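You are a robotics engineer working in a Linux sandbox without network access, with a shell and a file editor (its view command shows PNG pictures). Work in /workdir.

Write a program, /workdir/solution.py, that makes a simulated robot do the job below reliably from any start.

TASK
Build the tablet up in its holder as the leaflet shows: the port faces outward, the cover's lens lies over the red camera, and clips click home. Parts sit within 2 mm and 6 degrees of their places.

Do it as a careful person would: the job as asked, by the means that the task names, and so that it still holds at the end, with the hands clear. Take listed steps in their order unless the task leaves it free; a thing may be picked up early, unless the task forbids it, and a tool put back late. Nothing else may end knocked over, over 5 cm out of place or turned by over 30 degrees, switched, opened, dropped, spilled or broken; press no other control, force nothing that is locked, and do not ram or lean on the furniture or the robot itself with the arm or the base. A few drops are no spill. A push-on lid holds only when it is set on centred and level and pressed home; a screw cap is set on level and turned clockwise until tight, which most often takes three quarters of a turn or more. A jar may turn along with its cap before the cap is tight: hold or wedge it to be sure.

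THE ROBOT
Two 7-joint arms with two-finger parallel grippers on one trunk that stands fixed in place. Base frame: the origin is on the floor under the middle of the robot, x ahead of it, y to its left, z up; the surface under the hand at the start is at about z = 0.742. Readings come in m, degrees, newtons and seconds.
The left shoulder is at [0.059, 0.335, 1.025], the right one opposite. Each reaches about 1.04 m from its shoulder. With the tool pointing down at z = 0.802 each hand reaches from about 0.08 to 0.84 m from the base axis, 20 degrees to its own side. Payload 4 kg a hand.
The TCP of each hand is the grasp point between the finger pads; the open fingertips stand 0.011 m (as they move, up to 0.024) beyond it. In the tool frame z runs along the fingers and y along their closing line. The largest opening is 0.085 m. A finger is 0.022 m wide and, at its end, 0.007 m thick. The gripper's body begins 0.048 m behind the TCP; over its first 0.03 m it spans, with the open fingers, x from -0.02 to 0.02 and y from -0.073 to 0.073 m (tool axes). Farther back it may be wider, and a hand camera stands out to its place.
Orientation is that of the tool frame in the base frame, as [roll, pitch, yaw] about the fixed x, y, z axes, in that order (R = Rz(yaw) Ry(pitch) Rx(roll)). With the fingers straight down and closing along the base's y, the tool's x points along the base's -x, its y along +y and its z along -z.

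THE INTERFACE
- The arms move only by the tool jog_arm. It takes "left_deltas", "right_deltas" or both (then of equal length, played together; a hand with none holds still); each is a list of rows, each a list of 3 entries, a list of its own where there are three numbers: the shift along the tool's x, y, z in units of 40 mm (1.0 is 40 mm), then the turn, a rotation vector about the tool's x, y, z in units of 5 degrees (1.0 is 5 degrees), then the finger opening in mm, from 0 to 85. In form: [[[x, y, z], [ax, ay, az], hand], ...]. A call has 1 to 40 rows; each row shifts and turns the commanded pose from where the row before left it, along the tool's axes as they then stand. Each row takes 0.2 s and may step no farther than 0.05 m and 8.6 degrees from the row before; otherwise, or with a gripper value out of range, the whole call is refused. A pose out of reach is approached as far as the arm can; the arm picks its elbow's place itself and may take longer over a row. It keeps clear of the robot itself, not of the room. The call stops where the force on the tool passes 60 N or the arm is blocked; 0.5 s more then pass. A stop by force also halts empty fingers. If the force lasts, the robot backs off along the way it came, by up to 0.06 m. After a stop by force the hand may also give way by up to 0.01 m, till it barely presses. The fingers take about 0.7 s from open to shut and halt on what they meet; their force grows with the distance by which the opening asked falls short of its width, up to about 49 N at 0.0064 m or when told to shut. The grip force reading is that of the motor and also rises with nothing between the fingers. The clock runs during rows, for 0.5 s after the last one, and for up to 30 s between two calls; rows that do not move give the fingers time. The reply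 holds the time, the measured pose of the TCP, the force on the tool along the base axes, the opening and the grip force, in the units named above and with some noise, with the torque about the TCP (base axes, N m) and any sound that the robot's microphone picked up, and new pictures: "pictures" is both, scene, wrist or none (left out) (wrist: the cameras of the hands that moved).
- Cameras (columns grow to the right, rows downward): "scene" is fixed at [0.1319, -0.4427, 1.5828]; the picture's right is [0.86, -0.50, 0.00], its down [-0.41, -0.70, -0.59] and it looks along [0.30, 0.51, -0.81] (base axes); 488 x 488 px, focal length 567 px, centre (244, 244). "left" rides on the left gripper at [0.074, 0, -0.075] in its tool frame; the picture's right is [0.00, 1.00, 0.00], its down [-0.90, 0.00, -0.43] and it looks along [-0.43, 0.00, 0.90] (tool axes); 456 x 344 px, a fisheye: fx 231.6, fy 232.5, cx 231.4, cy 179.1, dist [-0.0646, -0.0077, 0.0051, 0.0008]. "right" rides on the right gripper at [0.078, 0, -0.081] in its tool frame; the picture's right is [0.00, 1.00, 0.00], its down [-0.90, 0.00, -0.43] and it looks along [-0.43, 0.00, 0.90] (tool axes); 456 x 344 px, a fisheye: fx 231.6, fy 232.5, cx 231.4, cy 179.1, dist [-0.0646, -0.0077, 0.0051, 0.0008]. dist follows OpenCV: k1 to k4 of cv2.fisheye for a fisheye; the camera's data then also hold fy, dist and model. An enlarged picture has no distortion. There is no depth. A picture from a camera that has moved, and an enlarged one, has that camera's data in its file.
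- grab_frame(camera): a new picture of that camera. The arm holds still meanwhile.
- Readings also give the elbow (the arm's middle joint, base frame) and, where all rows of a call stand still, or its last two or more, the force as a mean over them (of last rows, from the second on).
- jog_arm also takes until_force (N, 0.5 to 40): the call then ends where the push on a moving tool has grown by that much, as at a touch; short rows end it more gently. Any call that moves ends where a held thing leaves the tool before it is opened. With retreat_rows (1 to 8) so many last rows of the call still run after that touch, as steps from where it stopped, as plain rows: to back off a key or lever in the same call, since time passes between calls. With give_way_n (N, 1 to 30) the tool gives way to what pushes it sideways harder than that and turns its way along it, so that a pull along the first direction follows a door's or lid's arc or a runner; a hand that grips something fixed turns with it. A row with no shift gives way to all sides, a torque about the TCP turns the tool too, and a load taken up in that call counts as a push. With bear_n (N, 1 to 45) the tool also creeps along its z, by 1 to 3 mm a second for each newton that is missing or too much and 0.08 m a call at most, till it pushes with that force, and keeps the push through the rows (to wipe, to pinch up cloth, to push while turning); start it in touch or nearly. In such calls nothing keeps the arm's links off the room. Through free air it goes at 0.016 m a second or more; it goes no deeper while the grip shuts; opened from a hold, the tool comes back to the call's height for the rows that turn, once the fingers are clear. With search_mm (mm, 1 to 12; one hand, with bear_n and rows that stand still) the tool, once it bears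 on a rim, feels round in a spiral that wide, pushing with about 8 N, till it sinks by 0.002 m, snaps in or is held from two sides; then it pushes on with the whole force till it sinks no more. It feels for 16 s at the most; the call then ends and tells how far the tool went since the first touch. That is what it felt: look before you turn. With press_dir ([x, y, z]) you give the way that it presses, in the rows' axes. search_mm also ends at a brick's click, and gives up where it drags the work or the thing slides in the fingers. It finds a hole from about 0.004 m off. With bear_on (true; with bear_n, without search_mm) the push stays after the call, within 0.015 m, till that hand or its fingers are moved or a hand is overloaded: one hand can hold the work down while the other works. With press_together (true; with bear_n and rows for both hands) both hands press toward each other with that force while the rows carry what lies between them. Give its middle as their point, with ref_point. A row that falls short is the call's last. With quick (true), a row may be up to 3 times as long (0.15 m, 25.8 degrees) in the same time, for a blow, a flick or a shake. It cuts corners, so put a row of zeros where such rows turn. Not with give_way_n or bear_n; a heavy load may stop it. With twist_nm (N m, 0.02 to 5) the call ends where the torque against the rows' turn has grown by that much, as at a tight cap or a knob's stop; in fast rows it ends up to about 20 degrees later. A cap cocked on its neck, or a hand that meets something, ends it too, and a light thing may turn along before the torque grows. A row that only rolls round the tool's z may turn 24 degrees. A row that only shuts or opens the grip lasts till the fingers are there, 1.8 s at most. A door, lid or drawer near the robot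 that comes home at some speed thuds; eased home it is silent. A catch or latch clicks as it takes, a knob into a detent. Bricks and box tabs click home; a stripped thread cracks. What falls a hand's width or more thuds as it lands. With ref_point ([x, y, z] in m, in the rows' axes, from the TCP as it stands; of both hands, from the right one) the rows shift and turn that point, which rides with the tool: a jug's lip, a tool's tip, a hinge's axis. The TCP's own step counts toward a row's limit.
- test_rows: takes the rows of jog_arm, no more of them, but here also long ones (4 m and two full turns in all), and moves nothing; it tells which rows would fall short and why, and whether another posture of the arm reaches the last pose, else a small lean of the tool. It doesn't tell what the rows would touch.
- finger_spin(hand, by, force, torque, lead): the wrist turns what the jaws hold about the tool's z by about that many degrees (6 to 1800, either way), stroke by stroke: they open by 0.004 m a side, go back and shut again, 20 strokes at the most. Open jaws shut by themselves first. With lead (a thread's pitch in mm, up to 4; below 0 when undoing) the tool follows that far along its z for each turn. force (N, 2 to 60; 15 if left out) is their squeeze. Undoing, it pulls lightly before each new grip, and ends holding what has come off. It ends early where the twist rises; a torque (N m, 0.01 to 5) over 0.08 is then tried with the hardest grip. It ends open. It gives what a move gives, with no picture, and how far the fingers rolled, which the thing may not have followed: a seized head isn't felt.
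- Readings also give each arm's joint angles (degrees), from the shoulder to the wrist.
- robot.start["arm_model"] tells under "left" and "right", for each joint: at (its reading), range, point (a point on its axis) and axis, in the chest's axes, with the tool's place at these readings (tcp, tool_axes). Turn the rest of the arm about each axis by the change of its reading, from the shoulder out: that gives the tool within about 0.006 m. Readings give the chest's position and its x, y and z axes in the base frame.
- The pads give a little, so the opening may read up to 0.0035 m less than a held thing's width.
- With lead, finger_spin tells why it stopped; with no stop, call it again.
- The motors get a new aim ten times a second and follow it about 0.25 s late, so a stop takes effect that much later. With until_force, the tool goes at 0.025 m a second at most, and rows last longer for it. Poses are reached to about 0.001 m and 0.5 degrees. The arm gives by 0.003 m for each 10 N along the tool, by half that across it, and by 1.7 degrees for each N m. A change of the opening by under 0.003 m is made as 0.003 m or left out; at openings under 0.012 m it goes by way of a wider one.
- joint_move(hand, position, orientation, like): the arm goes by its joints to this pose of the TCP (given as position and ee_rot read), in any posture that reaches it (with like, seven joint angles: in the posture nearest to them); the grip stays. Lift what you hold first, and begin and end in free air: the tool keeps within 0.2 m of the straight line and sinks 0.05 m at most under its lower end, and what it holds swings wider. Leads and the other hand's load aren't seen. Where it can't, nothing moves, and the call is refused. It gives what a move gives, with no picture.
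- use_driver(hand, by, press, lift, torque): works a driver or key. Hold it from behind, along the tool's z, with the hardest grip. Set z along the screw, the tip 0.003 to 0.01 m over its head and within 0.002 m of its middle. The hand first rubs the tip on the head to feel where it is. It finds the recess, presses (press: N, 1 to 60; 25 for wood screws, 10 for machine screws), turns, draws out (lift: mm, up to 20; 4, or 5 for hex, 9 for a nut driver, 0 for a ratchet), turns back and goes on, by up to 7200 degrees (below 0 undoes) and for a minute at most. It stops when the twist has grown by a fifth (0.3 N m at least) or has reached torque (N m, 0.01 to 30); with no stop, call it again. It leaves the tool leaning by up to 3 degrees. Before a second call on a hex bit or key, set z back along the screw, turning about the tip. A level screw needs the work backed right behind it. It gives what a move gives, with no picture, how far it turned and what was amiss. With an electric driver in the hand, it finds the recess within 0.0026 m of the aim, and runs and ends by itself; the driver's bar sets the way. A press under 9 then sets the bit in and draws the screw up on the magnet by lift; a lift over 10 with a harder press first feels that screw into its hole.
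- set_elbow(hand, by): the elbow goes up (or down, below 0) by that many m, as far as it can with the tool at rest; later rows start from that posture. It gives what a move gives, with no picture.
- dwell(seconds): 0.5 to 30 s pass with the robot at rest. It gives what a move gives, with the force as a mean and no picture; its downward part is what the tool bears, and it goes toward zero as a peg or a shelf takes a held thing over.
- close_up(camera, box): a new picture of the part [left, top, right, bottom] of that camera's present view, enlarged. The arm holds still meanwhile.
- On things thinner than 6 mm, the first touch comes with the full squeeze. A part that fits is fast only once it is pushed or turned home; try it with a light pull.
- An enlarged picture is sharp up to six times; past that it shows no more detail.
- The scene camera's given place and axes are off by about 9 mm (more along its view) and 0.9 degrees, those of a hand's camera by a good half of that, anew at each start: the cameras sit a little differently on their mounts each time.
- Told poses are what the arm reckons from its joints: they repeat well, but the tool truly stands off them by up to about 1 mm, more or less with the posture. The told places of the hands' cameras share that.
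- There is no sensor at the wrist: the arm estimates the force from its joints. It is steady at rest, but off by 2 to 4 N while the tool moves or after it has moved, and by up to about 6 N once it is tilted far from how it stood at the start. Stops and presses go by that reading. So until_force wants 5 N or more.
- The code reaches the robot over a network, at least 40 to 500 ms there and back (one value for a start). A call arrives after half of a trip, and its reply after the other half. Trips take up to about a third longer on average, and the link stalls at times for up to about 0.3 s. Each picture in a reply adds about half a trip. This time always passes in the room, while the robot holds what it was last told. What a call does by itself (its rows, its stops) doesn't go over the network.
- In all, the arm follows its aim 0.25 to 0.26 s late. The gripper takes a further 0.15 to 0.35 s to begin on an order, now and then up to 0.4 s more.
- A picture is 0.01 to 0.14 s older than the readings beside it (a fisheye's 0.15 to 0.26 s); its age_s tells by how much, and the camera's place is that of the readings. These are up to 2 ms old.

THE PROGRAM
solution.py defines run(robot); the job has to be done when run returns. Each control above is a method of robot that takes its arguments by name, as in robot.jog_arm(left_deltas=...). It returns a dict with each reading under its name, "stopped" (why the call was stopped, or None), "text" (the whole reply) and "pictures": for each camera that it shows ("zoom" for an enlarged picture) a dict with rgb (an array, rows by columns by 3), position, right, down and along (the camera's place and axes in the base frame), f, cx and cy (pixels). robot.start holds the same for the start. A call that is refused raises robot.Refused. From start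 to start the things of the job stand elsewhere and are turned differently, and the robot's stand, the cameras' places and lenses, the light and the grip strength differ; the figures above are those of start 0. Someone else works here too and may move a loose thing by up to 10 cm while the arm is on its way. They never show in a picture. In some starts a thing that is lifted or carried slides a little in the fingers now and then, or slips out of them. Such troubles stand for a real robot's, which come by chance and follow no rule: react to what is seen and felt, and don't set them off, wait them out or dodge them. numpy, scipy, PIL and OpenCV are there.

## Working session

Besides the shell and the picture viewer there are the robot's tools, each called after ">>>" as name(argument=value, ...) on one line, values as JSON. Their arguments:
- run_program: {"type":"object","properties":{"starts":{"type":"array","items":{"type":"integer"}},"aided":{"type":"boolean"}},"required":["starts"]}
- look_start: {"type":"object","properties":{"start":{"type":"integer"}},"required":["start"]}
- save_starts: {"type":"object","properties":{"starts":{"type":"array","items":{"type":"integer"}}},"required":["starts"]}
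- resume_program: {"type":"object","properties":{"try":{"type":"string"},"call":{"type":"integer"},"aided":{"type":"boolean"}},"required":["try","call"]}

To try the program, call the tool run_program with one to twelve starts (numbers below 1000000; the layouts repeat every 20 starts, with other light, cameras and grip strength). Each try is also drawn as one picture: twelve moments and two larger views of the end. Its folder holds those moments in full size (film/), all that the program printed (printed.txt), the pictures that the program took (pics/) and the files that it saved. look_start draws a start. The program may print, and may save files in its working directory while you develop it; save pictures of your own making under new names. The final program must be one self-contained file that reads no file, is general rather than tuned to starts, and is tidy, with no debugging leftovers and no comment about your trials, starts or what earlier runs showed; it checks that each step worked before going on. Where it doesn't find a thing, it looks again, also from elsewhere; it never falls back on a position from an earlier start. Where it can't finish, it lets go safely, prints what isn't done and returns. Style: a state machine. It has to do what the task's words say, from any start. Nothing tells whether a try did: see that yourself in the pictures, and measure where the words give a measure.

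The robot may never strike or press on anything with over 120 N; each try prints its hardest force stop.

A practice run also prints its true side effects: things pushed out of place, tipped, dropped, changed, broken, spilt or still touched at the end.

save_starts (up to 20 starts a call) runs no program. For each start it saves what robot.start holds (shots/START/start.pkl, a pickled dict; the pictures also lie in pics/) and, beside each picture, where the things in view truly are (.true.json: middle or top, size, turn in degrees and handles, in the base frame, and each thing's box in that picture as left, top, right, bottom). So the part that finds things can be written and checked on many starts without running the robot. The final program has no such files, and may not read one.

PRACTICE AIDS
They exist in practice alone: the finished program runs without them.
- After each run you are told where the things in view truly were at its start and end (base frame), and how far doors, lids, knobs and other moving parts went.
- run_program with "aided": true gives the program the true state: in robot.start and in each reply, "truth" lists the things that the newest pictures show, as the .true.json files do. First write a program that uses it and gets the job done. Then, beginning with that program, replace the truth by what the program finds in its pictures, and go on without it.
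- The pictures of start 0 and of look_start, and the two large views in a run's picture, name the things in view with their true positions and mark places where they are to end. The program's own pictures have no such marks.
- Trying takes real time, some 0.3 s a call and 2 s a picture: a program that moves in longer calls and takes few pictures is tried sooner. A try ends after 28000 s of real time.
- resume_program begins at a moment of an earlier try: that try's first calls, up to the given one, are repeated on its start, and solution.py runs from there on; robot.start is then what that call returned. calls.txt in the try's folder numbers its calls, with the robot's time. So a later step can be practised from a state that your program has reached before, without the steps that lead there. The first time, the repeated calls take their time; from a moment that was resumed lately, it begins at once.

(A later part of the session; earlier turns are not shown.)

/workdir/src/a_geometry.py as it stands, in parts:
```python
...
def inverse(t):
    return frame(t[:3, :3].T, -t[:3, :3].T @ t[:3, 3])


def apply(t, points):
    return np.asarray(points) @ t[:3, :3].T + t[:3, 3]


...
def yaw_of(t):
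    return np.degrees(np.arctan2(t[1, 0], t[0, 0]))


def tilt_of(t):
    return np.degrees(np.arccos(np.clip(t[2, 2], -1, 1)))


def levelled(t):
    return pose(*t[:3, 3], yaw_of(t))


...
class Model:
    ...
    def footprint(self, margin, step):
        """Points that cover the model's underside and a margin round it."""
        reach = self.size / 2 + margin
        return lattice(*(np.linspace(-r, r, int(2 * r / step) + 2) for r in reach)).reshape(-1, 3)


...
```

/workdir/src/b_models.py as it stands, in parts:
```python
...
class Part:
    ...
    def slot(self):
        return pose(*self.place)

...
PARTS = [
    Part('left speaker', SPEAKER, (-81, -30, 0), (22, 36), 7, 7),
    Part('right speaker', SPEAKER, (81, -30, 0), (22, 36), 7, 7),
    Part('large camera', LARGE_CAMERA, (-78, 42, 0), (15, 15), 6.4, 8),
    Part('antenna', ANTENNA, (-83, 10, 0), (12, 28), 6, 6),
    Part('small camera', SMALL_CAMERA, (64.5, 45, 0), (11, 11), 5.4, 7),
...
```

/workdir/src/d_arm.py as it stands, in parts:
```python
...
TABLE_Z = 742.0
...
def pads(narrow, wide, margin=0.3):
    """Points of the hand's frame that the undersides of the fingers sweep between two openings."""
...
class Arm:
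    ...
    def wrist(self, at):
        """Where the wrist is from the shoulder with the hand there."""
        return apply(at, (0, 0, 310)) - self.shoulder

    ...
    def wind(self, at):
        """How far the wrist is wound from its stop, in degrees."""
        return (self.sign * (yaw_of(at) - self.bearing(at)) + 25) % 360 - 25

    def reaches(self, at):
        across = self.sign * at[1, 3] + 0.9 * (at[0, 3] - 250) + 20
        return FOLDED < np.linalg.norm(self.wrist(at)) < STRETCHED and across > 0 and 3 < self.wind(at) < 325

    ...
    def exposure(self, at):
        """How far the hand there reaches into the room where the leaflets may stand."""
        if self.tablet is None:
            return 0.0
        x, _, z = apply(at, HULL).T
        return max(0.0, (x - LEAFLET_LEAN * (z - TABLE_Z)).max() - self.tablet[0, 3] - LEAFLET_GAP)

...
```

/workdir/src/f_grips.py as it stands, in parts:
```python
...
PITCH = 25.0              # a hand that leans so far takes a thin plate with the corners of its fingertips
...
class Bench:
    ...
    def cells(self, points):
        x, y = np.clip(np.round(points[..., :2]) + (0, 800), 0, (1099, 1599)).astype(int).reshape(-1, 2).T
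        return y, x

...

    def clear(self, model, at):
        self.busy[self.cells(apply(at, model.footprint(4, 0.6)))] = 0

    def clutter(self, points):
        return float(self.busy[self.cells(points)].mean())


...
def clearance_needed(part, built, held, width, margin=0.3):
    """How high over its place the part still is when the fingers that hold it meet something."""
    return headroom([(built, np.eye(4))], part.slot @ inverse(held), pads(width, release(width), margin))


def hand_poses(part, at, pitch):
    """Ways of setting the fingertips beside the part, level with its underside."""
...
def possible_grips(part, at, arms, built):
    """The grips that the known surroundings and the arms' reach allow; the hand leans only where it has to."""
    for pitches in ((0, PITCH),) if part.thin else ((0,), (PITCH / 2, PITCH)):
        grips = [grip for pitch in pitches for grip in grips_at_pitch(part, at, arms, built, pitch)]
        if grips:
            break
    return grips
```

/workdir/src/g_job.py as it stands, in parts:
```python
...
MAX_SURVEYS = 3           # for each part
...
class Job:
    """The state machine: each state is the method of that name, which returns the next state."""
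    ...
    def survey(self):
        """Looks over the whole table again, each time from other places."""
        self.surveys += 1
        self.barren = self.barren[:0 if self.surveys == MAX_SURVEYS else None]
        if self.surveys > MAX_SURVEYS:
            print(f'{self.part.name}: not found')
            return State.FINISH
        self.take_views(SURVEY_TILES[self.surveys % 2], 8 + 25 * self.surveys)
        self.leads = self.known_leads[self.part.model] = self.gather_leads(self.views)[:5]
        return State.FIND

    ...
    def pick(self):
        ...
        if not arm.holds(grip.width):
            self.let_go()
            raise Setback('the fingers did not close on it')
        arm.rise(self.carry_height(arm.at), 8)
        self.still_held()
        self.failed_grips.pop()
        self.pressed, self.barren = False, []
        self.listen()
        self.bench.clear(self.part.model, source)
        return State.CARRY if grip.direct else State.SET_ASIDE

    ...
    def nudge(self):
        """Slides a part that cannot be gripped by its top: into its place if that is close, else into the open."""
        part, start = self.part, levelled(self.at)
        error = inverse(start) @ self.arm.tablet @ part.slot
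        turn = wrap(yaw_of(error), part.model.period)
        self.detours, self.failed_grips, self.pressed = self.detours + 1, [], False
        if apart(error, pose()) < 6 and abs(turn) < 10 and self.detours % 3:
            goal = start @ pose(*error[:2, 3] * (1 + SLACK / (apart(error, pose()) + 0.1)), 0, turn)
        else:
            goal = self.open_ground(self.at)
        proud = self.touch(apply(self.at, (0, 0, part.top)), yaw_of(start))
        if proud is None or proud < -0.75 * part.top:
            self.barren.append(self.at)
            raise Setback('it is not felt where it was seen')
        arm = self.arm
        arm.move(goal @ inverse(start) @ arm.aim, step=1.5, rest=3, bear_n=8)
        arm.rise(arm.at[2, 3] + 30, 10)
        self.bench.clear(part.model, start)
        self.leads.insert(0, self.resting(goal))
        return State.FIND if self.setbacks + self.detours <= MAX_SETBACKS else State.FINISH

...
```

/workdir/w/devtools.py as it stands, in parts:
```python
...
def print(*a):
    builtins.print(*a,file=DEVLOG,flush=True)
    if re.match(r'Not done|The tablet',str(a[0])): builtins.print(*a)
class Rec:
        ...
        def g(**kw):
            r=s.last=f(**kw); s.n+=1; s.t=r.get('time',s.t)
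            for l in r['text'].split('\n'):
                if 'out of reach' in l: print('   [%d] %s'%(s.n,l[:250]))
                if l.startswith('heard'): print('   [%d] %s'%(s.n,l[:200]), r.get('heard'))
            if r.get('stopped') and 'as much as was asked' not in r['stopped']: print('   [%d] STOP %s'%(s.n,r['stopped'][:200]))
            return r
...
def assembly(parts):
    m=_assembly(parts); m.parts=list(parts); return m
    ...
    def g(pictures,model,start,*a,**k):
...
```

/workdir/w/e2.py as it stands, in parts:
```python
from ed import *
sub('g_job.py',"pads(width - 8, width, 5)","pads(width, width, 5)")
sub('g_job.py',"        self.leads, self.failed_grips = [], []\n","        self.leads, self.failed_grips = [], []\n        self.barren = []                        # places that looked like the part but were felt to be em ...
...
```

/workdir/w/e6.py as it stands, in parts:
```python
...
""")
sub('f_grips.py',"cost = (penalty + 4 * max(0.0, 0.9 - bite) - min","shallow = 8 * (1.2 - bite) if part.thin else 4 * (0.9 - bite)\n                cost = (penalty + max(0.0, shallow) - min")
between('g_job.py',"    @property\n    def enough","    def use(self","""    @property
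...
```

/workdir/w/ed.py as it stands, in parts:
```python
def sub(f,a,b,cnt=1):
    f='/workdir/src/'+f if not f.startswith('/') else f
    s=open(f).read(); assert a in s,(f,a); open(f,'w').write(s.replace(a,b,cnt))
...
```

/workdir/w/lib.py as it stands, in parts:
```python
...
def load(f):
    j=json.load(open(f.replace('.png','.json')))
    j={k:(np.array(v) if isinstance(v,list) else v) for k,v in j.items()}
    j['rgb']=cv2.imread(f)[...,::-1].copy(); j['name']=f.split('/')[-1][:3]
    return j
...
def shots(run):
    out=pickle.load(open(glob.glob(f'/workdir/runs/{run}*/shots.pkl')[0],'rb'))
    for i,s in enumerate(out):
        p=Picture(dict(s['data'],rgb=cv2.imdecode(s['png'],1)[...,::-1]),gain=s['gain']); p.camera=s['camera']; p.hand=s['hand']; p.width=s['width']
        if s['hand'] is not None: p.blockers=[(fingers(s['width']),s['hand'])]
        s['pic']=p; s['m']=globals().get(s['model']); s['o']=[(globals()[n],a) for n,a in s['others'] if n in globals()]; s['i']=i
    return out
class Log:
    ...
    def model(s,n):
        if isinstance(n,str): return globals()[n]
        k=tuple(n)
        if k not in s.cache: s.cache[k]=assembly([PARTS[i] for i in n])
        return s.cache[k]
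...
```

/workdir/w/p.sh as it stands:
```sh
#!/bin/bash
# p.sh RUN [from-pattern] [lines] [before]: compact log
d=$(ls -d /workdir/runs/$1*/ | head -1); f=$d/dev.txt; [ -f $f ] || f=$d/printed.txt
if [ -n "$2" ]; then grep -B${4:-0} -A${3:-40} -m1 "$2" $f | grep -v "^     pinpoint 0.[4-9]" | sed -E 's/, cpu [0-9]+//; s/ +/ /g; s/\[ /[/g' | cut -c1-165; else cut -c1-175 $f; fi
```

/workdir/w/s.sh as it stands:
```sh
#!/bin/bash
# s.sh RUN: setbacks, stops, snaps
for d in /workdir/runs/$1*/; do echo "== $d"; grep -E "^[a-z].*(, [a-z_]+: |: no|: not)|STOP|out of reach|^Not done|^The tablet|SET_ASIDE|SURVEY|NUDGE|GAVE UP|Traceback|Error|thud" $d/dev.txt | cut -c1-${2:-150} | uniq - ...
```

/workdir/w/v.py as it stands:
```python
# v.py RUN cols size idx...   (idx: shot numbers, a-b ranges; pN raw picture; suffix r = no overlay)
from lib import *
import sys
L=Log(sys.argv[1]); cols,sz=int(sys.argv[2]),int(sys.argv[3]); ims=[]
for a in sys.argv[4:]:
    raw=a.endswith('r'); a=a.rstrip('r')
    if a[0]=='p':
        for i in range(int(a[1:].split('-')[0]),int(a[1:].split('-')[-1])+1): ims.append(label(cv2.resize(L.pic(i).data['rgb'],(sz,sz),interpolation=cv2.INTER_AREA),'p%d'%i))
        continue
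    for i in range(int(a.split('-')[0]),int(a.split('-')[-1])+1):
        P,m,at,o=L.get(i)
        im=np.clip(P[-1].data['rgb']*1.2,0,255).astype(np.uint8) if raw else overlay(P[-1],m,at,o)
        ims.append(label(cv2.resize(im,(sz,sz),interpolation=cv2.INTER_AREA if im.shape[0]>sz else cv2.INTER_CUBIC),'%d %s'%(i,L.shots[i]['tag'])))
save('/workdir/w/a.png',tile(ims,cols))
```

```bash
cd /workdir; w/p.sh 030_start17 "^FIND main board" 62 | cut -c1-150
```

```text
FIND main board [call 580, 1442 s]
 pinpoint 0.37
 #117 fit_freely BOARD q=0.66 [552.93 -93.8 747.84] yaw -95.4 tilt 2.8 d [0.29 -0.43 -3.14 1.54 -2.32 -0.74]
APPROACH main board [call 582, 1475 s]
 #118 fit_freely BOARD q=0.58 [552.84 -93.84 748.15] yaw -95.2 tilt 2.1 d [0.06 -0.08 0.31 -1.41 0.27 0.13]
 #119 fit_freely BOARD q=0.51 [552.84 -93.81 747.89] yaw -95.4 tilt 3.5 d [-0.04 -0.01 -0.26 2.08 -0.65 -0.14]
 #120 fit_freely BOARD q=0.60 [553.05 -93.94 747.74] yaw -95.2 tilt 2.3 d [0.1 0.22 -0.17 -2.11 0.4 0.14]
PICK main board [call 592, 1513 s]
 grip right hand [554.28 -77.71 771.09] yaw -95 rel [-15.06 0.85 23.92 -2.18 27.69 -0.54] w 30.0 room 3.3 bite 2.5 False cost 3.26 expo 0
 feel 767.4 tips 744.5 rel [-0.28 0.01 6.09] [-0.1, 0.6, 1.5]
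 fingers 28.0 -> 30.0, 17 N [0.8, -0.4, -4.4]
SET_ASIDE main board [call 598, 1526 s]
 feel 770.8 tips 747.4 rel [-0.04 -0.21 10.9 ] [-2.4, -1.2, 0.3]
 fingers 33.5 -> 33.2, 0 N [-2.1, -0.6, -2.2]
FIND main board [call 603, 1536 s]
 #121 fit_freely BOARD q=0.73 [565.14 -104.83 748.11] yaw -95.3 tilt 16.7 d [-0.59 -0.68 0.13 -16.64 -1.69 -0.98]
APPROACH main board [call 605, 1539 s]
 #122 fit_freely BOARD q=0.63 [565.12 -104.87 748.21] yaw -95.3 tilt 17.1 d [0.05 -0.04 0.09 -0.42 0.07 0.04]
PICK main board [call 607, 1552 s]
 grip right hand [566.36 -97.86 768.18] yaw -95 rel [-6.49 -5.36 19.46 16.74 26.53 3.98] w 28.7 room 0.1 bite 2.5 False cost 3.08 expo 0
 feel 774.5 tips 751.5 rel [0.44 0.06 12.95] [-0.3, 0.8, 1.3]
main board, pick: a finger met something beside it
RECOVER main board [call 610, 1558 s]
FIND main board [call 611, 1560 s]
 #123 fit_freely BOARD q=0.72 [564.88 -105.11 748.13] yaw -95.4 tilt 18.1 d [-0.1 -1.14 0.16 -18. -1.73 -1.06]
APPROACH main board [call 613, 1563 s]
 #124 fit_freely BOARD q=0.67 [564.9 -104.97 748.15] yaw -95.3 tilt 18.0 d [-0.14 0. 0.03 0.07 0.26 0.11]
PICK main board [call 615, 1576 s]
 grip right hand [563.66 -124.84 768.68] yaw -95 rel [20.46 -5.56 19.19 17.6 26.37 4.16] w 28.5 room 0.8 bite 2.5 False cost 3.20 expo 0
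 feel 767.4 tips 744.4 rel [0.14 -0.36 5.96] [-0.6, -1.0, 3.9]
 fingers 26.5 -> 29.2, 17 N [-0.5, -1.6, -0.5]
SET_ASIDE main board [call 621, 1589 s]
 feel 768.2 tips 744.8 rel [0.45 -0.47 7.59] [-0.5, 1.2, 1.9]
 fingers 32.0 -> 32.0, 0 N [-0.6, 2.5, -3.2]
FIND main board [call 626, 1598 s]
 #125 fit_freely BOARD q=0.75 [565.94 -120.37 747.69] yaw -95.3 tilt 16.5 d [-0.43 -1.07 -0.29 -16.41 -1.69 -0.99]
APPROACH main board [call 628, 1602 s]
 #126 fit_freely BOARD q=0.62 [565.87 -120.33 747.77] yaw -95.3 tilt 16.3 d [-0.03 -0.1 0.07 0.19 -0.04 0.05]
PICK main board [call 630, 1614 s]
 grip right hand [565.43 -131.22 768.52] yaw -95 rel [11.54 -5.15 19.73 15.91 26.65 3.79] w 28.8 room 0.8 bite 2.5 False cost 3.05 expo 0
 feel 767.6 tips 744.6 rel [-0.03 0.02 6.37] [-1.1, -1.1, 1.3]
 fingers 26.8 -> 29.6, 18 N [-1.6, 0.0, -2.2]
SET_ASIDE main board [call 636, 1628 s]
 feel 768.7 tips 745.3 rel [0.37 -0.13 8.4 ] [-0.4, -0.7, 1.0]
 fingers 32.3 -> 32.4, 0 N [0.1, 0.0, -1.7]
FIND main board [call 641, 1638 s]
 #127 fit_freely BOARD q=0.72 [566.58 -104.79 747.83] yaw -95.2 tilt 16.1 d [-0.55 -0.5 -0.15 -16.04 -1.56 -0.83]
APPROACH main board [call 643, 1641 s]
 #128 fit_freely BOARD q=0.66 [566.63 -104.83 747.77] yaw -95.2 tilt 16.1 d [0.04 0.07 -0.05 0.05 0.07 0.07]
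PICK main board [call 645, 1654 s]
 grip right hand [565.39 -124.69 768.77] yaw -95 rel [20.46 -5.1 19.81 15.7 26.39 3.71] w 28.8 room 0.7 bite 2.5 False cost 3.21 expo 0
 feel 767.5 tips 744.5 rel [0.11 -0.01 5.97] [-2.5, -2.2, 1.2]
 fingers 26.8 -> 29.6, 19 N [-1.7, -2.6, -3.4]
SET_ASIDE main board [call 651, 1667 s]
 feel 768.8 tips 745.4 rel [0.33 0.47 8.4 ] [-0.8, -0.3, 1.3]
 fingers 32.3 -> 32.4, 0 N [-1.0, 0.3, -1.3]
FIND main board [call 656, 1677 s]
 #129 fit_freely BOARD q=0.74 [565.73 -104.89 747.56] yaw -95.0 tilt 17.9 d [0.06 -0.47 -0.42 -17.83 -1.42 -0.61]
```

View /workdir/runs/030_start17/film.png

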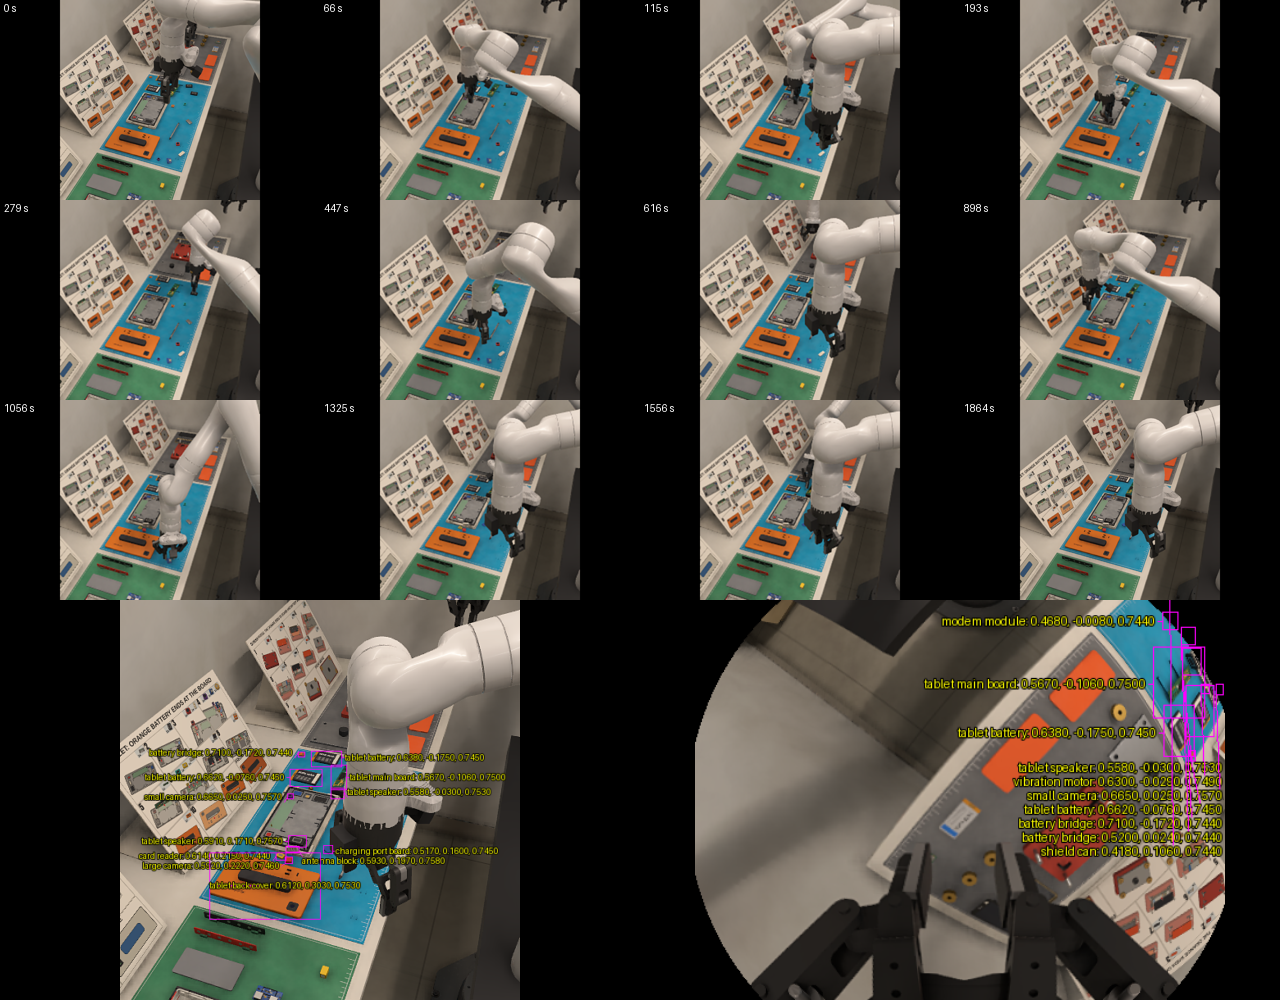

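```bash
cd /workdir/w; cat >> lib.py <<'EOF'
def fake_job(L,done=()):
    k=int(L.dir.split('start')[-1]); st=pickle.load(open(f'/workdir/shots/{k%20}/start.pkl','rb'))
    class R: start=st
    j=Job(R)
    for a in j.arms:
        for n in ('mount','gain','tablet','camera'): setattr(a,n,L.L['cal'][a.side][n])
    j.done=[PARTS[i] for i in done]; j.built=assembly(j.done); j.bench.busy=np.float32(L.L['busy'])/255
    return j
EOF
cat > t40.py <<'EOF'
from lib import *
L=Log('030_start17'); j=fake_job(L,range(7)); part=PARTS[7]; at=L.shots[120]['at']
print(j.arms[0].tablet[:3,3],yaw_of(j.arms[0].tablet))
for pitch in (0,PITCH):
  for source,hand,width,base,off in hand_poses(part,levelled(at),pitch):
    if off not in (0,3): continue
    end=j.arms[0].tablet@part.slot@inverse(source)@hand
    print(pitch,'yaw %.0f'%yaw_of(hand),hand[:3,3],[(a.side,a.reaches(hand),a.reaches(end),round(np.linalg.norm(a.wrist(end))),round(a.wind(hand)),round(a.wind(end)),round(a.exposure(end))) for a in j.arms], round(clearance_needed(part,j.built,inverse(hand)@source,width,1.0),1))
for done in (range(7),[0,4]):
  j=fake_job(L,done)
  G=possible_grips(part,at,j.arms,j.built); print(len(G),sum(g.direct for g in G))
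  G=possible_grips(part,levelled(at),j.arms,j.built); print(len(G),sum(g.direct for g in G))
EOF
python3 t40.py
```

```text
[619.99  90.02 753.8 ] -89.9756966194431
0 yaw -95 [555.52 -67.06 771.11] [('left', np.True_, np.True_, 642, 304, 290, 0), ('right', np.True_, np.False_, 754, 124, 127, 0)] 3.0
0 yaw -95 [553.05 -93.94 771.11] [('left', np.True_, np.True_, 652, 306, 292, 0), ('right', np.True_, np.False_, 738, 121, 125, 0)] 3.0
0 yaw -95 [ 550.59 -120.83  771.11] [('left', np.True_, np.True_, 662, 308, 294, 0), ('right', np.True_, np.True_, 723, 119, 124, 0)] 3.0
0 yaw 85 [ 550.59 -120.83  771.11] [('left', np.True_, np.True_, 662, 128, 114, 0), ('right', np.True_, np.True_, 723, 299, 304, 0)] 3.0
0 yaw 85 [553.05 -93.94 771.11] [('left', np.True_, np.True_, 652, 126, 112, 0), ('right', np.True_, np.False_, 738, 301, 305, 0)] 3.0
0 yaw 85 [555.52 -67.06 771.11] [('left', np.True_, np.True_, 642, 124, 110, 0), ('right', np.True_, np.False_, 754, 304, 307, 0)] 3.0
25.0 yaw -95 [555.34 -68.96 773.57] [('left', np.True_, np.True_, 696, 313, 300, 0), ('right', np.True_, np.True_, 681, 111, 118, 0)] 3.4
25.0 yaw -95 [552.88 -95.85 773.57] [('left', np.False_, np.True_, 710, 314, 302, 0), ('right', np.True_, np.True_, 669, 108, 116, 0)] 3.4
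25.0 yaw -95 [ 550.41 -122.73  773.57] [('left', np.False_, np.False_, 725, 316, 304, 0), ('right', np.True_, np.True_, 657, 105, 114, 0)] 3.4
25.0 yaw 85 [ 550.76 -118.93  773.57] [('left', np.True_, np.True_, 617, 117, 103, 0), ('right', np.True_, np.False_, 802, 310, 311, 0)] 3.4
25.0 yaw 85 [553.23 -92.04 773.57] [('left', np.True_, np.True_, 612, 115, 101, 0), ('right', np.True_, np.False_, 820, 312, 313, 0)] 3.4
25.0 yaw 85 [555.69 -65.15 773.57] [('left', np.True_, np.True_, 607, 113, 98, 0), ('right', np.True_, np.False_, 839, 313, 314, 0)] 3.4
109 60
105 56
109 60
105 56
```

```bash
cd /workdir/w; cat > t40.py <<'EOF'
from lib import *
L=Log('030_start17'); j=fake_job(L,[0,4]); part=j.part=PARTS[7]; at=L.shots[120]['at']
for a in (at,levelled(at)):
  G=possible_grips(part,a,j.arms,j.built)
  for d in (True,False):
    for g in sorted([g for g in G if g.direct==d],key=lambda g:g.cost)[:5]:
        print(g.arm.side,g.direct,'cost %.2f bite %.1f room %.1f'%(g.cost,g.bite,g.room),g.hand[:3,3],'yaw %.0f tilt %.0f'%(yaw_of(g.hand),tilt_of(g.hand)),'clut %.2f'%j.bench.clutter(apply(g.hand, pads(g.width + 5, g.width + 3))))
EOF
python3 t40.py; python3 v.py 030_start17 3 420 117r 120r 121r
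```

```text
left True cost 1.18 bite 1.4 room 5.5 [553.23 -91.96 773.38] yaw 85 tilt 25 clut 0.26
left True cost 1.32 bite 1.4 room 5.2 [554.05 -83.01 773.02] yaw 85 tilt 25 clut 0.24
left True cost 1.34 bite 1.4 room 5.9 [ 552.41 -100.92  773.74] yaw 85 tilt 25 clut 0.21
left True cost 1.46 bite 1.4 room 4.8 [554.87 -74.05 772.66] yaw 85 tilt 25 clut 0.18
left True cost 1.50 bite 1.4 room 6.3 [ 551.59 -109.87  774.1 ] yaw 85 tilt 25 clut 0.17
right False cost 2.94 bite 2.5 room 4.5 [552.88 -95.77 772.34] yaw -95 tilt 25 clut 0.19
right False cost 3.08 bite 2.5 room 4.9 [ 552.06 -104.72  772.7 ] yaw -95 tilt 25 clut 0.25
right False cost 3.10 bite 2.5 room 4.1 [553.7  -86.81 771.98] yaw -95 tilt 25 clut 0.16
left False cost 3.16 bite 2.5 room 4.5 [553.23 -91.96 772.34] yaw 85 tilt 25 clut 0.26
right False cost 3.22 bite 2.5 room 5.2 [ 551.24 -113.68  773.06] yaw -95 tilt 25 clut 0.25
left True cost 0.64 bite 1.5 room 4.7 [553.05 -93.94 770.11] yaw 85 tilt 0 clut 0.25
left True cost 0.78 bite 1.5 room 4.7 [553.87 -84.98 770.11] yaw 85 tilt 0 clut 0.19
left True cost 0.80 bite 1.5 room 4.7 [ 552.23 -102.91  770.11] yaw 85 tilt 0 clut 0.25
left True cost 0.92 bite 1.5 room 4.7 [554.7  -76.02 770.11] yaw 85 tilt 0 clut 0.16
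left True cost 0.96 bite 1.5 room 4.7 [ 551.41 -111.87  770.11] yaw 85 tilt 0 clut 0.20
right False cost 2.94 bite 2.5 room 4.5 [552.88 -95.85 772.37] yaw -95 tilt 25 clut 0.19
right False cost 3.08 bite 2.5 room 4.5 [ 552.06 -104.81  772.37] yaw -95 tilt 25 clut 0.25
right False cost 3.10 bite 2.5 room 4.5 [553.7  -86.88 772.37] yaw -95 tilt 25 clut 0.16
left False cost 3.16 bite 2.5 room 4.5 [553.23 -92.04 772.37] yaw 85 tilt 25 clut 0.26
right False cost 3.22 bite 2.5 room 4.5 [ 551.23 -113.77  772.37] yaw -95 tilt 25 clut 0.25
```

View /workdir/w/a.png

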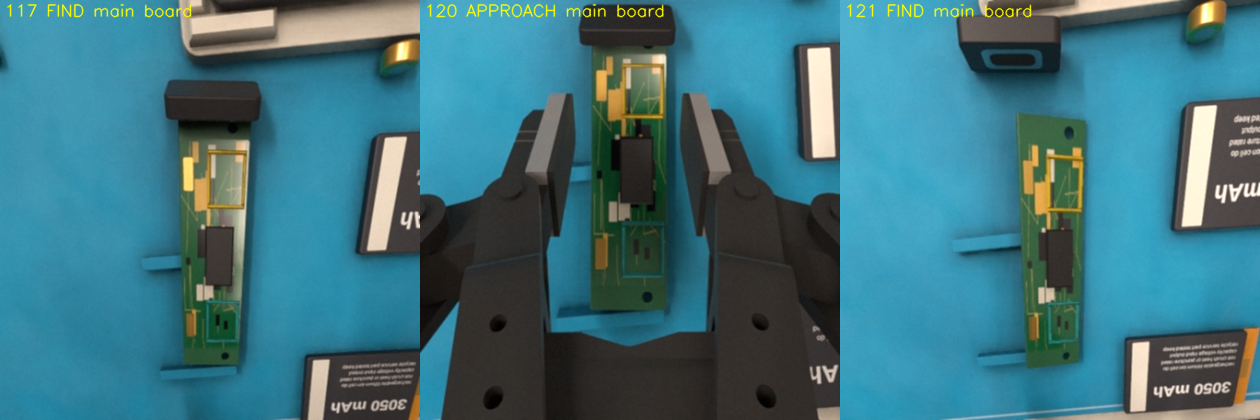

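```bash
cd /workdir/w; cp src_bak028/{b_models,d_arm,g_job}.py ../src/; sed -i '/pads(width - 8/d' e2.py; python3 e2.py; cat > e3.py <<'EOF'
from ed import *
sub('f_grips.py','''    def clear(self, model, at):
        self.busy[self.cells(apply(at, model.footprint(4, 0.6)))] = 0
''','''    def vacate(self, model, at):
        """Notes that a part was taken from there: the mat is bare now, unless something propped the part up."""
        propped = apply(at, model.corners)[:, 2].max() > TABLE_Z + 3.5
        self.busy[self.cells(apply(at, model.footprint(14 if propped else 4, 0.6)))] = propped
''')
sub('g_job.py','self.bench.clear(self.part.model, source)','self.bench.vacate(self.part.model, source)')
sub('g_job.py','self.bench.clear(part.model, start)','self.bench.vacate(part.model, start)')
sub('g_job.py','''        self.barren = self.barren[:0 if self.surveys == MAX_SURVEYS else None]
''','''        if self.surveys == MAX_SURVEYS:
            self.barren = []
''')
EOF
python3 e3.py; cd ..; w/mk.sh w/devtools.py; grep -h "^left \[\|^right \[" runs/02[248]*/dev.txt | awk '{print $4}' | tr -d ']' | sort -n | sed -n '1p;$p'
```

```text
752.58
755.1
```

>>> run_program(starts=[117,118,119,101,104,112], aided=true)

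```text
start 117: the program ran to its end; ended at 1146 s after 506 calls; force stops 0; side effects: none; picture: runs/031_start117/film.png
truly, at the start (base frame, m): tablet speaker middle [0.445, -0.103, 0.745], turned 92.0 degrees; tablet speaker middle [0.486, -0.158, 0.745], turned -73.0 degrees; antenna block middle [0.399, 0.297, 0.745], turned 153.0 degrees; vibration motor middle [0.644, -0.126, 0.745], turned -46.0 degrees; charging port board middle [0.437, 0.345, 0.745], turned -154.0 degrees; large camera middle [0.428, 0.252, 0.746], turned 24.0 degrees; small camera middle [0.479, 0.353, 0.745], turned -114.0 degrees; tablet main board middle [0.553, -0.094, 0.751], turned -95.0 degrees; tablet battery middle [0.662, -0.076, 0.745], turned -92.0 degrees; tablet battery middle [0.638, -0.175, 0.745], turned -91.0 degrees; battery bridge middle [0.71, -0.172, 0.744], turned 99.0 degrees; battery bridge middle [0.52, 0.024, 0.744], turned 5.0 degrees; shield can middle [0.418, 0.106, 0.744], turned 141.0 degrees; card reader middle [0.614, 0.215, 0.744], turned 168.0 degrees; modem module middle [0.468, -0.008, 0.744], turned 94.0 degrees; tablet back cover middle [0.612, 0.303, 0.753], turned 0.0 degrees
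truly, at the end (base frame, m): tablet speaker middle [0.59, 0.009, 0.757], turned 91.0 degrees; tablet speaker middle [0.59, 0.171, 0.757], turned -90.0 degrees; antenna block middle [0.63, 0.174, 0.757], turned 89.0 degrees; vibration motor middle [0.625, 0.01, 0.757], turned -2.0 degrees; charging port board middle [0.653, 0.005, 0.757], turned -90.0 degrees; large camera middle [0.662, 0.168, 0.758], turned 0.0 degrees; small camera middle [0.665, 0.026, 0.757], turned -90.0 degrees; tablet main board middle [0.659, 0.091, 0.756], turned -90.0 degrees; tablet battery middle [0.602, 0.124, 0.757], turned -90.0 degrees; tablet battery middle [0.602, 0.058, 0.757], turned -90.0 degrees; battery bridge middle [0.641, 0.057, 0.759], turned -90.0 degrees; battery bridge middle [0.642, 0.123, 0.759], turned -90.0 degrees; shield can middle [0.662, 0.091, 0.759], turned 90.0 degrees; card reader middle [0.665, 0.122, 0.759], turned -90.0 degrees; modem module middle [0.665, 0.06, 0.759], turned 90.0 degrees; tablet back cover middle [0.62, 0.09, 0.768], turned -90.0 degrees
The tablet is built.

start 118: the program ran to its end; ended at 1333 s after 494 calls; force stops 0; side effects: none; picture: runs/031_start118/film.png
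truly, at the start (base frame, m): tablet speaker middle [0.407, 0.233, 0.745], turned 135.0 degrees; tablet speaker middle [0.457, -0.011, 0.745], turned 102.0 degrees; antenna block middle [0.376, 0.109, 0.745], turned -74.0 degrees; vibration motor middle [0.392, 0.15, 0.745], turned -133.0 degrees; charging port board middle [0.432, 0.305, 0.745], turned -169.0 degrees; large camera middle [0.618, -0.117, 0.746], turned 44.0 degrees; small camera middle [0.463, 0.146, 0.745], turned -171.0 degrees; tablet main board middle [0.49, -0.175, 0.751], turned -90.0 degrees; tablet battery middle [0.448, 0.074, 0.745], turned 81.0 degrees; tablet battery middle [0.645, -0.193, 0.745], turned -90.0 degrees; battery bridge middle [0.442, -0.059, 0.744], turned 92.0 degrees; battery bridge middle [0.478, -0.093, 0.744], turned -42.0 degrees; shield can middle [0.389, -0.136, 0.744], turned -160.0 degrees; card reader middle [0.383, -0.052, 0.744], turned -103.0 degrees; modem module middle [0.312, 0.022, 0.742], turned -50.0 degrees; tablet back cover middle [0.562, 0.253, 0.753], turned 0.0 degrees
truly, at the end (base frame, m): tablet speaker middle [0.54, 0.122, 0.757], turned 89.0 degrees; tablet speaker middle [0.54, -0.041, 0.757], turned 90.0 degrees; antenna block middle [0.58, 0.123, 0.757], turned -91.0 degrees; vibration motor middle [0.575, -0.041, 0.757], turned -142.0 degrees; charging port board middle [0.603, -0.045, 0.757], turned -90.0 degrees; large camera middle [0.612, 0.118, 0.758], turned 90.0 degrees; small camera middle [0.615, -0.024, 0.757], turned -86.0 degrees; tablet main board middle [0.609, 0.04, 0.756], turned -90.0 degrees; tablet battery middle [0.552, 0.073, 0.757], turned -90.0 degrees; tablet battery middle [0.552, 0.008, 0.757], turned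 -90.0 degrees; battery bridge middle [0.592, 0.007, 0.759], turned 90.0 degrees; battery bridge middle [0.592, 0.073, 0.759], turned -90.0 degrees; shield can middle [0.612, 0.04, 0.759], turned 89.0 degrees; card reader middle [0.615, 0.071, 0.759], turned -90.0 degrees; modem module middle [0.615, 0.009, 0.759], turned -91.0 degrees; tablet back cover middle [0.57, 0.04, 0.768], turned -90.0 degrees
The tablet is built.

start 119: the program ran to its end; ended at 1163 s after 487 calls; force stops 1, the hardest at 61 N; side effects: none; picture: runs/031_start119/film.png
truly, at the start (base frame, m): tablet speaker middle [0.464, 0.111, 0.745], turned 123.0 degrees; tablet speaker middle [0.353, 0.123, 0.745], turned 67.0 degrees; antenna block middle [0.36, -0.118, 0.745], turned -138.0 degrees; vibration motor middle [0.375, -0.069, 0.745], turned 2.0 degrees; charging port board middle [0.603, -0.194, 0.745], turned -67.0 degrees; large camera middle [0.369, -0.198, 0.746], turned -22.0 degrees; small camera middle [0.401, -0.148, 0.745], turned -56.0 degrees; tablet main board middle [0.49, -0.175, 0.751], turned -90.0 degrees; tablet battery middle [0.477, -0.239, 0.745], turned -94.0 degrees; tablet battery middle [0.619, -0.117, 0.745], turned -5.0 degrees; battery bridge middle [0.557, -0.113, 0.744], turned 136.0 degrees; battery bridge middle [0.415, -0.258, 0.744], turned -1.0 degrees; shield can middle [0.364, -0.012, 0.744], turned 6.0 degrees; card reader middle [0.448, -0.112, 0.744], turned -29.0 degrees; modem module middle [0.603, -0.232, 0.744], turned 24.0 degrees; tablet back cover middle [0.535, 0.257, 0.753], turned 4.0 degrees
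truly, at the end (base frame, m): tablet speaker middle [0.54, 0.122, 0.757], turned 90.0 degrees; tablet speaker middle [0.54, -0.041, 0.757], turned 90.0 degrees; antenna block middle [0.58, 0.124, 0.757], turned -90.0 degrees; vibration motor middle [0.575, -0.04, 0.757], turned -22.0 degrees; charging port board middle [0.603, -0.044, 0.757], turned -89.0 degrees; large camera middle [0.612, 0.118, 0.758], turned 0.0 degrees; small camera middle [0.615, -0.024, 0.757], turned -90.0 degrees; tablet main board middle [0.609, 0.041, 0.756], turned -90.0 degrees; tablet battery middle [0.552, 0.007, 0.757], turned -90.0 degrees; tablet battery middle [0.552, 0.074, 0.757], turned -90.0 degrees; battery bridge middle [0.591, 0.008, 0.759], turned -90.0 degrees; battery bridge middle [0.591, 0.074, 0.759], turned -90.0 degrees; shield can middle [0.612, 0.041, 0.759], turned -90.0 degrees; card reader middle [0.614, 0.072, 0.759], turned -90.0 degrees; modem module middle [0.614, 0.01, 0.759], turned 90.0 degrees; tablet back cover middle [0.57, 0.041, 0.768], turned -90.0 degrees
The tablet is built.

start 101: the program ran to its end; ended at 1494 s after 579 calls; force stops 1, the hardest at 61 N; side effects: none; picture: runs/031_start101/film.png
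truly, at the start (base frame, m): tablet speaker middle [0.339, 0.08, 0.745], turned -26.0 degrees; tablet speaker middle [0.357, -0.138, 0.745], turned -96.0 degrees; antenna block middle [0.258, 0.065, 0.743], turned 3.0 degrees; vibration motor middle [0.429, -0.091, 0.745], turned -129.0 degrees; charging port board middle [0.357, -0.063, 0.745], turned -171.0 degrees; large camera middle [0.284, -0.169, 0.746], turned -65.0 degrees; small camera middle [0.606, 0.006, 0.745], turned 67.0 degrees; tablet main board middle [0.519, -0.26, 0.748], turned -63.0 degrees; tablet battery middle [0.463, -0.207, 0.745], turned -74.0 degrees; tablet battery middle [0.338, -0.267, 0.745], turned 167.0 degrees; battery bridge middle [0.399, -0.347, 0.744], turned -121.0 degrees; battery bridge middle [0.601, -0.278, 0.744], turned 80.0 degrees; shield can middle [0.67, -0.373, 0.742], turned -72.0 degrees; card reader middle [0.415, -0.271, 0.744], turned -146.0 degrees; modem module middle [0.586, -0.194, 0.744], turned 120.0 degrees; tablet back cover middle [0.5, 0.142, 0.753], turned 4.0 degrees
truly, at the end (base frame, m): tablet speaker middle [0.491, 0.021, 0.757], turned -90.0 degrees; tablet speaker middle [0.49, -0.14, 0.757], turned -90.0 degrees; antenna block middle [0.53, 0.024, 0.757], turned -91.0 degrees; vibration motor middle [0.525, -0.14, 0.757], turned -138.0 degrees; charging port board middle [0.554, -0.144, 0.757], turned -90.0 degrees; large camera middle [0.562, 0.019, 0.758], turned 91.0 degrees; small camera middle [0.565, -0.124, 0.757], turned 0.0 degrees; tablet main board middle [0.561, -0.059, 0.756], turned -90.0 degrees; tablet battery middle [0.46, -0.208, 0.745], turned -75.0 degrees; tablet battery middle [0.503, -0.026, 0.757], turned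 -90.0 degrees; battery bridge middle [0.399, -0.347, 0.744], turned -121.0 degrees; battery bridge middle [0.601, -0.278, 0.744], turned 80.0 degrees; shield can middle [0.564, -0.059, 0.759], turned -90.0 degrees; card reader middle [0.566, -0.028, 0.759], turned -90.0 degrees; modem module middle [0.566, -0.09, 0.759], turned 89.0 degrees; tablet back cover middle [0.5, 0.142, 0.753], turned 4.0 degrees
Not done: right battery, left bridge, right bridge, cover, pen

start 104: the program ran to its end; ended at 1295 s after 501 calls; force stops 0; side effects: none; picture: runs/031_start104/film.png
truly, at the start (base frame, m): tablet speaker middle [0.412, 0.198, 0.745], turned -68.0 degrees; tablet speaker middle [0.342, 0.217, 0.745], turned 142.0 degrees; antenna block middle [0.263, 0.348, 0.743], turned -152.0 degrees; vibration motor middle [0.364, 0.032, 0.745], turned -162.0 degrees; charging port board middle [0.462, -0.054, 0.745], turned -94.0 degrees; large camera middle [0.373, -0.001, 0.746], turned -4.0 degrees; small camera middle [0.305, 0.086, 0.745], turned -113.0 degrees; tablet main board middle [0.393, -0.095, 0.744], turned -90.0 degrees; tablet battery middle [0.324, -0.081, 0.745], turned -1.0 degrees; tablet battery middle [0.54, -0.061, 0.745], turned 95.0 degrees; battery bridge middle [0.265, -0.002, 0.742], turned -109.0 degrees; battery bridge middle [0.423, 0.098, 0.744], turned 140.0 degrees; shield can middle [0.356, 0.149, 0.744], turned -161.0 degrees; card reader middle [0.611, 0.176, 0.744], turned 73.0 degrees; modem module middle [0.284, -0.184, 0.744], turned -151.0 degrees; tablet back cover middle [0.512, 0.303, 0.753], turned 0.0 degrees
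truly, at the end (base frame, m): tablet speaker middle [0.489, 0.171, 0.757], turned -90.0 degrees; tablet speaker middle [0.489, 0.009, 0.757], turned 90.0 degrees; antenna block middle [0.53, 0.173, 0.757], turned -90.0 degrees; vibration motor middle [0.524, 0.009, 0.757], turned -135.0 degrees; charging port board middle [0.552, 0.005, 0.757], turned -90.0 degrees; large camera middle [0.561, 0.168, 0.758], turned 1.0 degrees; small camera middle [0.564, 0.026, 0.757], turned 0.0 degrees; tablet main board middle [0.559, 0.09, 0.756], turned -90.0 degrees; tablet battery middle [0.501, 0.123, 0.757], turned -90.0 degrees; tablet battery middle [0.501, 0.057, 0.757], turned -90.0 degrees; battery bridge middle [0.541, 0.123, 0.759], turned 90.0 degrees; battery bridge middle [0.541, 0.057, 0.759], turned -90.0 degrees; shield can middle [0.562, 0.09, 0.759], turned -90.0 degrees; card reader middle [0.564, 0.121, 0.759], turned 90.0 degrees; modem module middle [0.564, 0.059, 0.759], turned 91.0 degrees; tablet back cover middle [0.52, 0.09, 0.768], turned -90.0 degrees
The tablet is built.

start 112: the program ran to its end; ended at 1130 s after 480 calls; force stops 0; side effects: none; picture: runs/031_start112/film.png
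truly, at the start (base frame, m): tablet speaker middle [0.475, 0.095, 0.745], turned 128.0 degrees; tablet speaker middle [0.402, 0.219, 0.745], turned -122.0 degrees; antenna block middle [0.536, -0.03, 0.745], turned 2.0 degrees; vibration motor middle [0.481, -0.12, 0.745], turned 171.0 degrees; charging port board middle [0.607, -0.113, 0.745], turned 122.0 degrees; large camera middle [0.441, 0.045, 0.746], turned 74.0 degrees; small camera middle [0.573, 0.218, 0.745], turned 27.0 degrees; tablet main board middle [0.54, -0.125, 0.751], turned -90.0 degrees; tablet battery middle [0.683, -0.115, 0.745], turned 87.0 degrees; tablet battery middle [0.396, -0.156, 0.745], turned -164.0 degrees; battery bridge middle [0.492, -0.057, 0.744], turned -130.0 degrees; battery bridge middle [0.586, -0.154, 0.744], turned -103.0 degrees; shield can middle [0.433, -0.072, 0.744], turned -10.0 degrees; card reader middle [0.463, 0.171, 0.744], turned 52.0 degrees; modem module middle [0.365, 0.09, 0.744], turned -150.0 degrees; tablet back cover middle [0.612, 0.303, 0.753], turned 0.0 degrees
truly, at the end (base frame, m): tablet speaker middle [0.59, 0.171, 0.757], turned 89.0 degrees; tablet speaker middle [0.589, 0.009, 0.757], turned 90.0 degrees; antenna block middle [0.629, 0.173, 0.757], turned -90.0 degrees; vibration motor middle [0.624, 0.009, 0.757], turned -133.0 degrees; charging port board middle [0.653, 0.005, 0.757], turned -90.0 degrees; large camera middle [0.662, 0.168, 0.758], turned 90.0 degrees; tablet main board middle [0.659, 0.091, 0.756], turned -90.0 degrees; tablet battery middle [0.602, 0.123, 0.757], turned -90.0 degrees; tablet battery middle [0.601, 0.057, 0.757], turned -90.0 degrees; battery bridge middle [0.641, 0.057, 0.759], turned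 90.0 degrees; battery bridge middle [0.641, 0.123, 0.759], turned 90.0 degrees; shield can middle [0.662, 0.091, 0.759], turned 90.0 degrees; card reader middle [0.664, 0.122, 0.759], turned 89.0 degrees; modem module middle [0.664, 0.06, 0.759], turned -91.0 degrees; tablet back cover middle [0.62, 0.09, 0.768], turned -90.0 degrees; tablet pen middle [0.578, 0.089, 0.77], turned -90.0 degrees
The tablet is built.
```

```bash
cd /workdir; w/s.sh 031 130 22
```

```text
== /workdir/runs/031_start101/
      3 modem, check: it lies off its place
      1    [419] STOP stopped in row 16 (right hand): the force on the tool passed its limit at 61 N (the readings are from after the stop
      3 right battery, pick: a finger met something beside it
      1 NUDGE right battery [call 468, 1178 s, cpu 252]
      3 right battery, pick: a finger met something beside it
      1 NUDGE right battery [call 503, 1274 s, cpu 276]
      3 right battery, pick: a finger met something beside it
      1 NUDGE right battery [call 537, 1370 s, cpu 301]
      3 right battery, pick: a finger met something beside it
      1 NUDGE right battery [call 572, 1467 s, cpu 327]
      1 Not done: right battery, left bridge, right bridge, cover, pen
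snaps: 3
== /workdir/runs/031_start104/
      1 left speaker, approach: it is no longer where it was seen
      1    [141] STOP stopped in row 1 (left hand): the held thing left the tool; the commanded pose is now the measured one
      1 antenna, pick: the fingers did not close on it
      2 left bridge, pick: a finger met something beside it
      1 The tablet is built.
snaps: 7
== /workdir/runs/031_start112/
      1 SET_ASIDE left bridge [call 368, 850 s, cpu 212]
      1 The tablet is built.
snaps: 7
== /workdir/runs/031_start117/
      1 SET_ASIDE card reader [call 289, 643 s, cpu 168]
      1 The tablet is built.
snaps: 7
== /workdir/runs/031_start118/
      1 card reader, approach: it is no longer where it was seen
      1    [460] STOP stopped in row 1 (left hand): the held thing left the tool; the commanded pose is now the measured one
      1 pen, pick: it slipped out of the fingers
      1 The tablet is built.
snaps: 7
== /workdir/runs/031_start119/
      1 large camera, seat: it cannot be set in as it is held
      1 SET_ASIDE large camera [call 122, 284 s, cpu 61]
      1    [325] STOP stopped in row 14 (right hand): the force on the tool passed its limit at 61 N (the readings are from after the stop
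      2 right battery, pick: a finger met something beside it
      1 The tablet is built.
snaps: 7
```

```bash
cd /workdir; w/p.sh 031_start101 "^FIND right battery" 50 | cut -c1-150
```

```text
FIND right battery [call 440, 1097 s]
 #131 fit_freely BATTERY q=0.82 [462.52 -206.44 741.57] yaw -74.3 tilt 0.3 d [0.17 0.64 2.5 0.13 -0.22 -0.34]
APPROACH right battery [call 442, 1109 s]
 #132 fit_freely BATTERY q=0.80 [462.49 -206.37 741.73] yaw -74.3 tilt 0.2 d [-0.07 -0.01 0.17 -0.04 0.35 0.03]
PICK right battery [call 444, 1117 s]
 grip right hand [450.55 -209.72 764.96] yaw -164 rel [0. -12.4 23.23 -0. -0. -90. ] w 48.0 room 1.1 bite 2.4 True cost 0.16 expo 0
 feel 769.1 tips 749.0 rel [0.35 0.52 12.21] [-0.9, 1.2, 4.3]
right battery, pick: a finger met something beside it
RECOVER right battery [call 447, 1124 s]
FIND right battery [call 448, 1126 s]
 #133 fit_freely BATTERY q=0.86 [462.56 -206.38 741.53] yaw -74.3 tilt 0.0 d [0.02 0.28 2.46 0.01 0.04 -0.28]
APPROACH right battery [call 450, 1128 s]
 #134 fit_freely BATTERY q=0.82 [462.54 -206.39 741.83] yaw -74.2 tilt 0.3 d [0. -0.02 0.31 0.24 0.11 0.04]
PICK right battery [call 452, 1136 s]
 grip right hand [444.64 -211.45 765.06] yaw -164 rel [0. -18.6 23.23 -0. -0. -90. ] w 48.0 room 2.1 bite 2.4 True cost 0.30 expo 0
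 feel 768.9 tips 748.8 rel [0.56 0.05 12.95] [-1.9, 0.8, 4.4]
right battery, pick: a finger met something beside it
RECOVER right battery [call 455, 1142 s]
FIND right battery [call 456, 1144 s]
 #135 fit_freely BATTERY q=0.86 [462.54 -206.22 741.54] yaw -74.3 tilt 0.1 d [-0.17 0.26 2.47 0.01 0.12 -0.36]
APPROACH right battery [call 458, 1147 s]
 #136 fit_freely BATTERY q=0.77 [462.41 -206.27 742.29] yaw -74.2 tilt 0.8 d [0.01 -0.14 0.75 0.73 -0.32 0.14]
PICK right battery [call 460, 1155 s]
 grip right hand [450.48 -209.65 764.3 ] yaw -164 rel [0. -12.4 22.01 -0. -0. -90. ] w 48.0 room 0.4 bite 3.6 True cost 1.06 expo 0
 feel 769.2 tips 749.0 rel [0.22 0.65 12.31] [0.6, 0.1, 3.6]
right battery, pick: a finger met something beside it
RECOVER right battery [call 463, 1161 s]
RELOCATE right battery [call 464, 1164 s]
 #137 fit built q=0.65 [521.19 -59.56 753.46] yaw -90.0 tilt 0.0 d [0.41 0.72 0.09 -0.02 -0.02 0.02]
FIND right battery [call 466, 1169 s]
 #138 fit_freely BATTERY q=0.81 [462.45 -206.49 741.8 ] yaw -74.3 tilt 0.2 d [0.24 0.64 2.74 -0.1 -0.12 -0.27]
APPROACH right battery [call 468, 1178 s]
NUDGE right battery [call 468, 1178 s]
 feel 771.6 tips 747.7 rel [0.25 0.27 5.92] [0.2, -0.1, 4.5]
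 bear 8 z 772.2 [-1.8, 9.3, 7.3]
FIND right battery [call 474, 1199 s]
 #139 fit_freely BATTERY q=0.79 [462.53 -205.8 741.29] yaw -74.3 tilt 2.7 d [0.37 0.58 2.23 -0.4 -2.68 -0.33]
APPROACH right battery [call 477, 1204 s]
 #140 fit_freely BATTERY q=0.69 [462.56 -206.23 741.99] yaw -74.3 tilt 0.4 d [0.45 -0.09 0.68 0.76 2.78 0.06]
PICK right battery [call 479, 1211 s]
 grip right hand [450.62 -209.59 765.22] yaw -164 rel [0. -12.4 23.23 -0. -0. -90. ] w 48.0 room 1.3 bite 2.4 True cost 0.16 expo 0
 feel 769.0 tips 749.0 rel [1.08 0.09 12.11] [-2.0, 0.6, 4.2]
right battery, pick: a finger met something beside it
RECOVER right battery [call 482, 1218 s]
FIND right battery [call 483, 1221 s]
```

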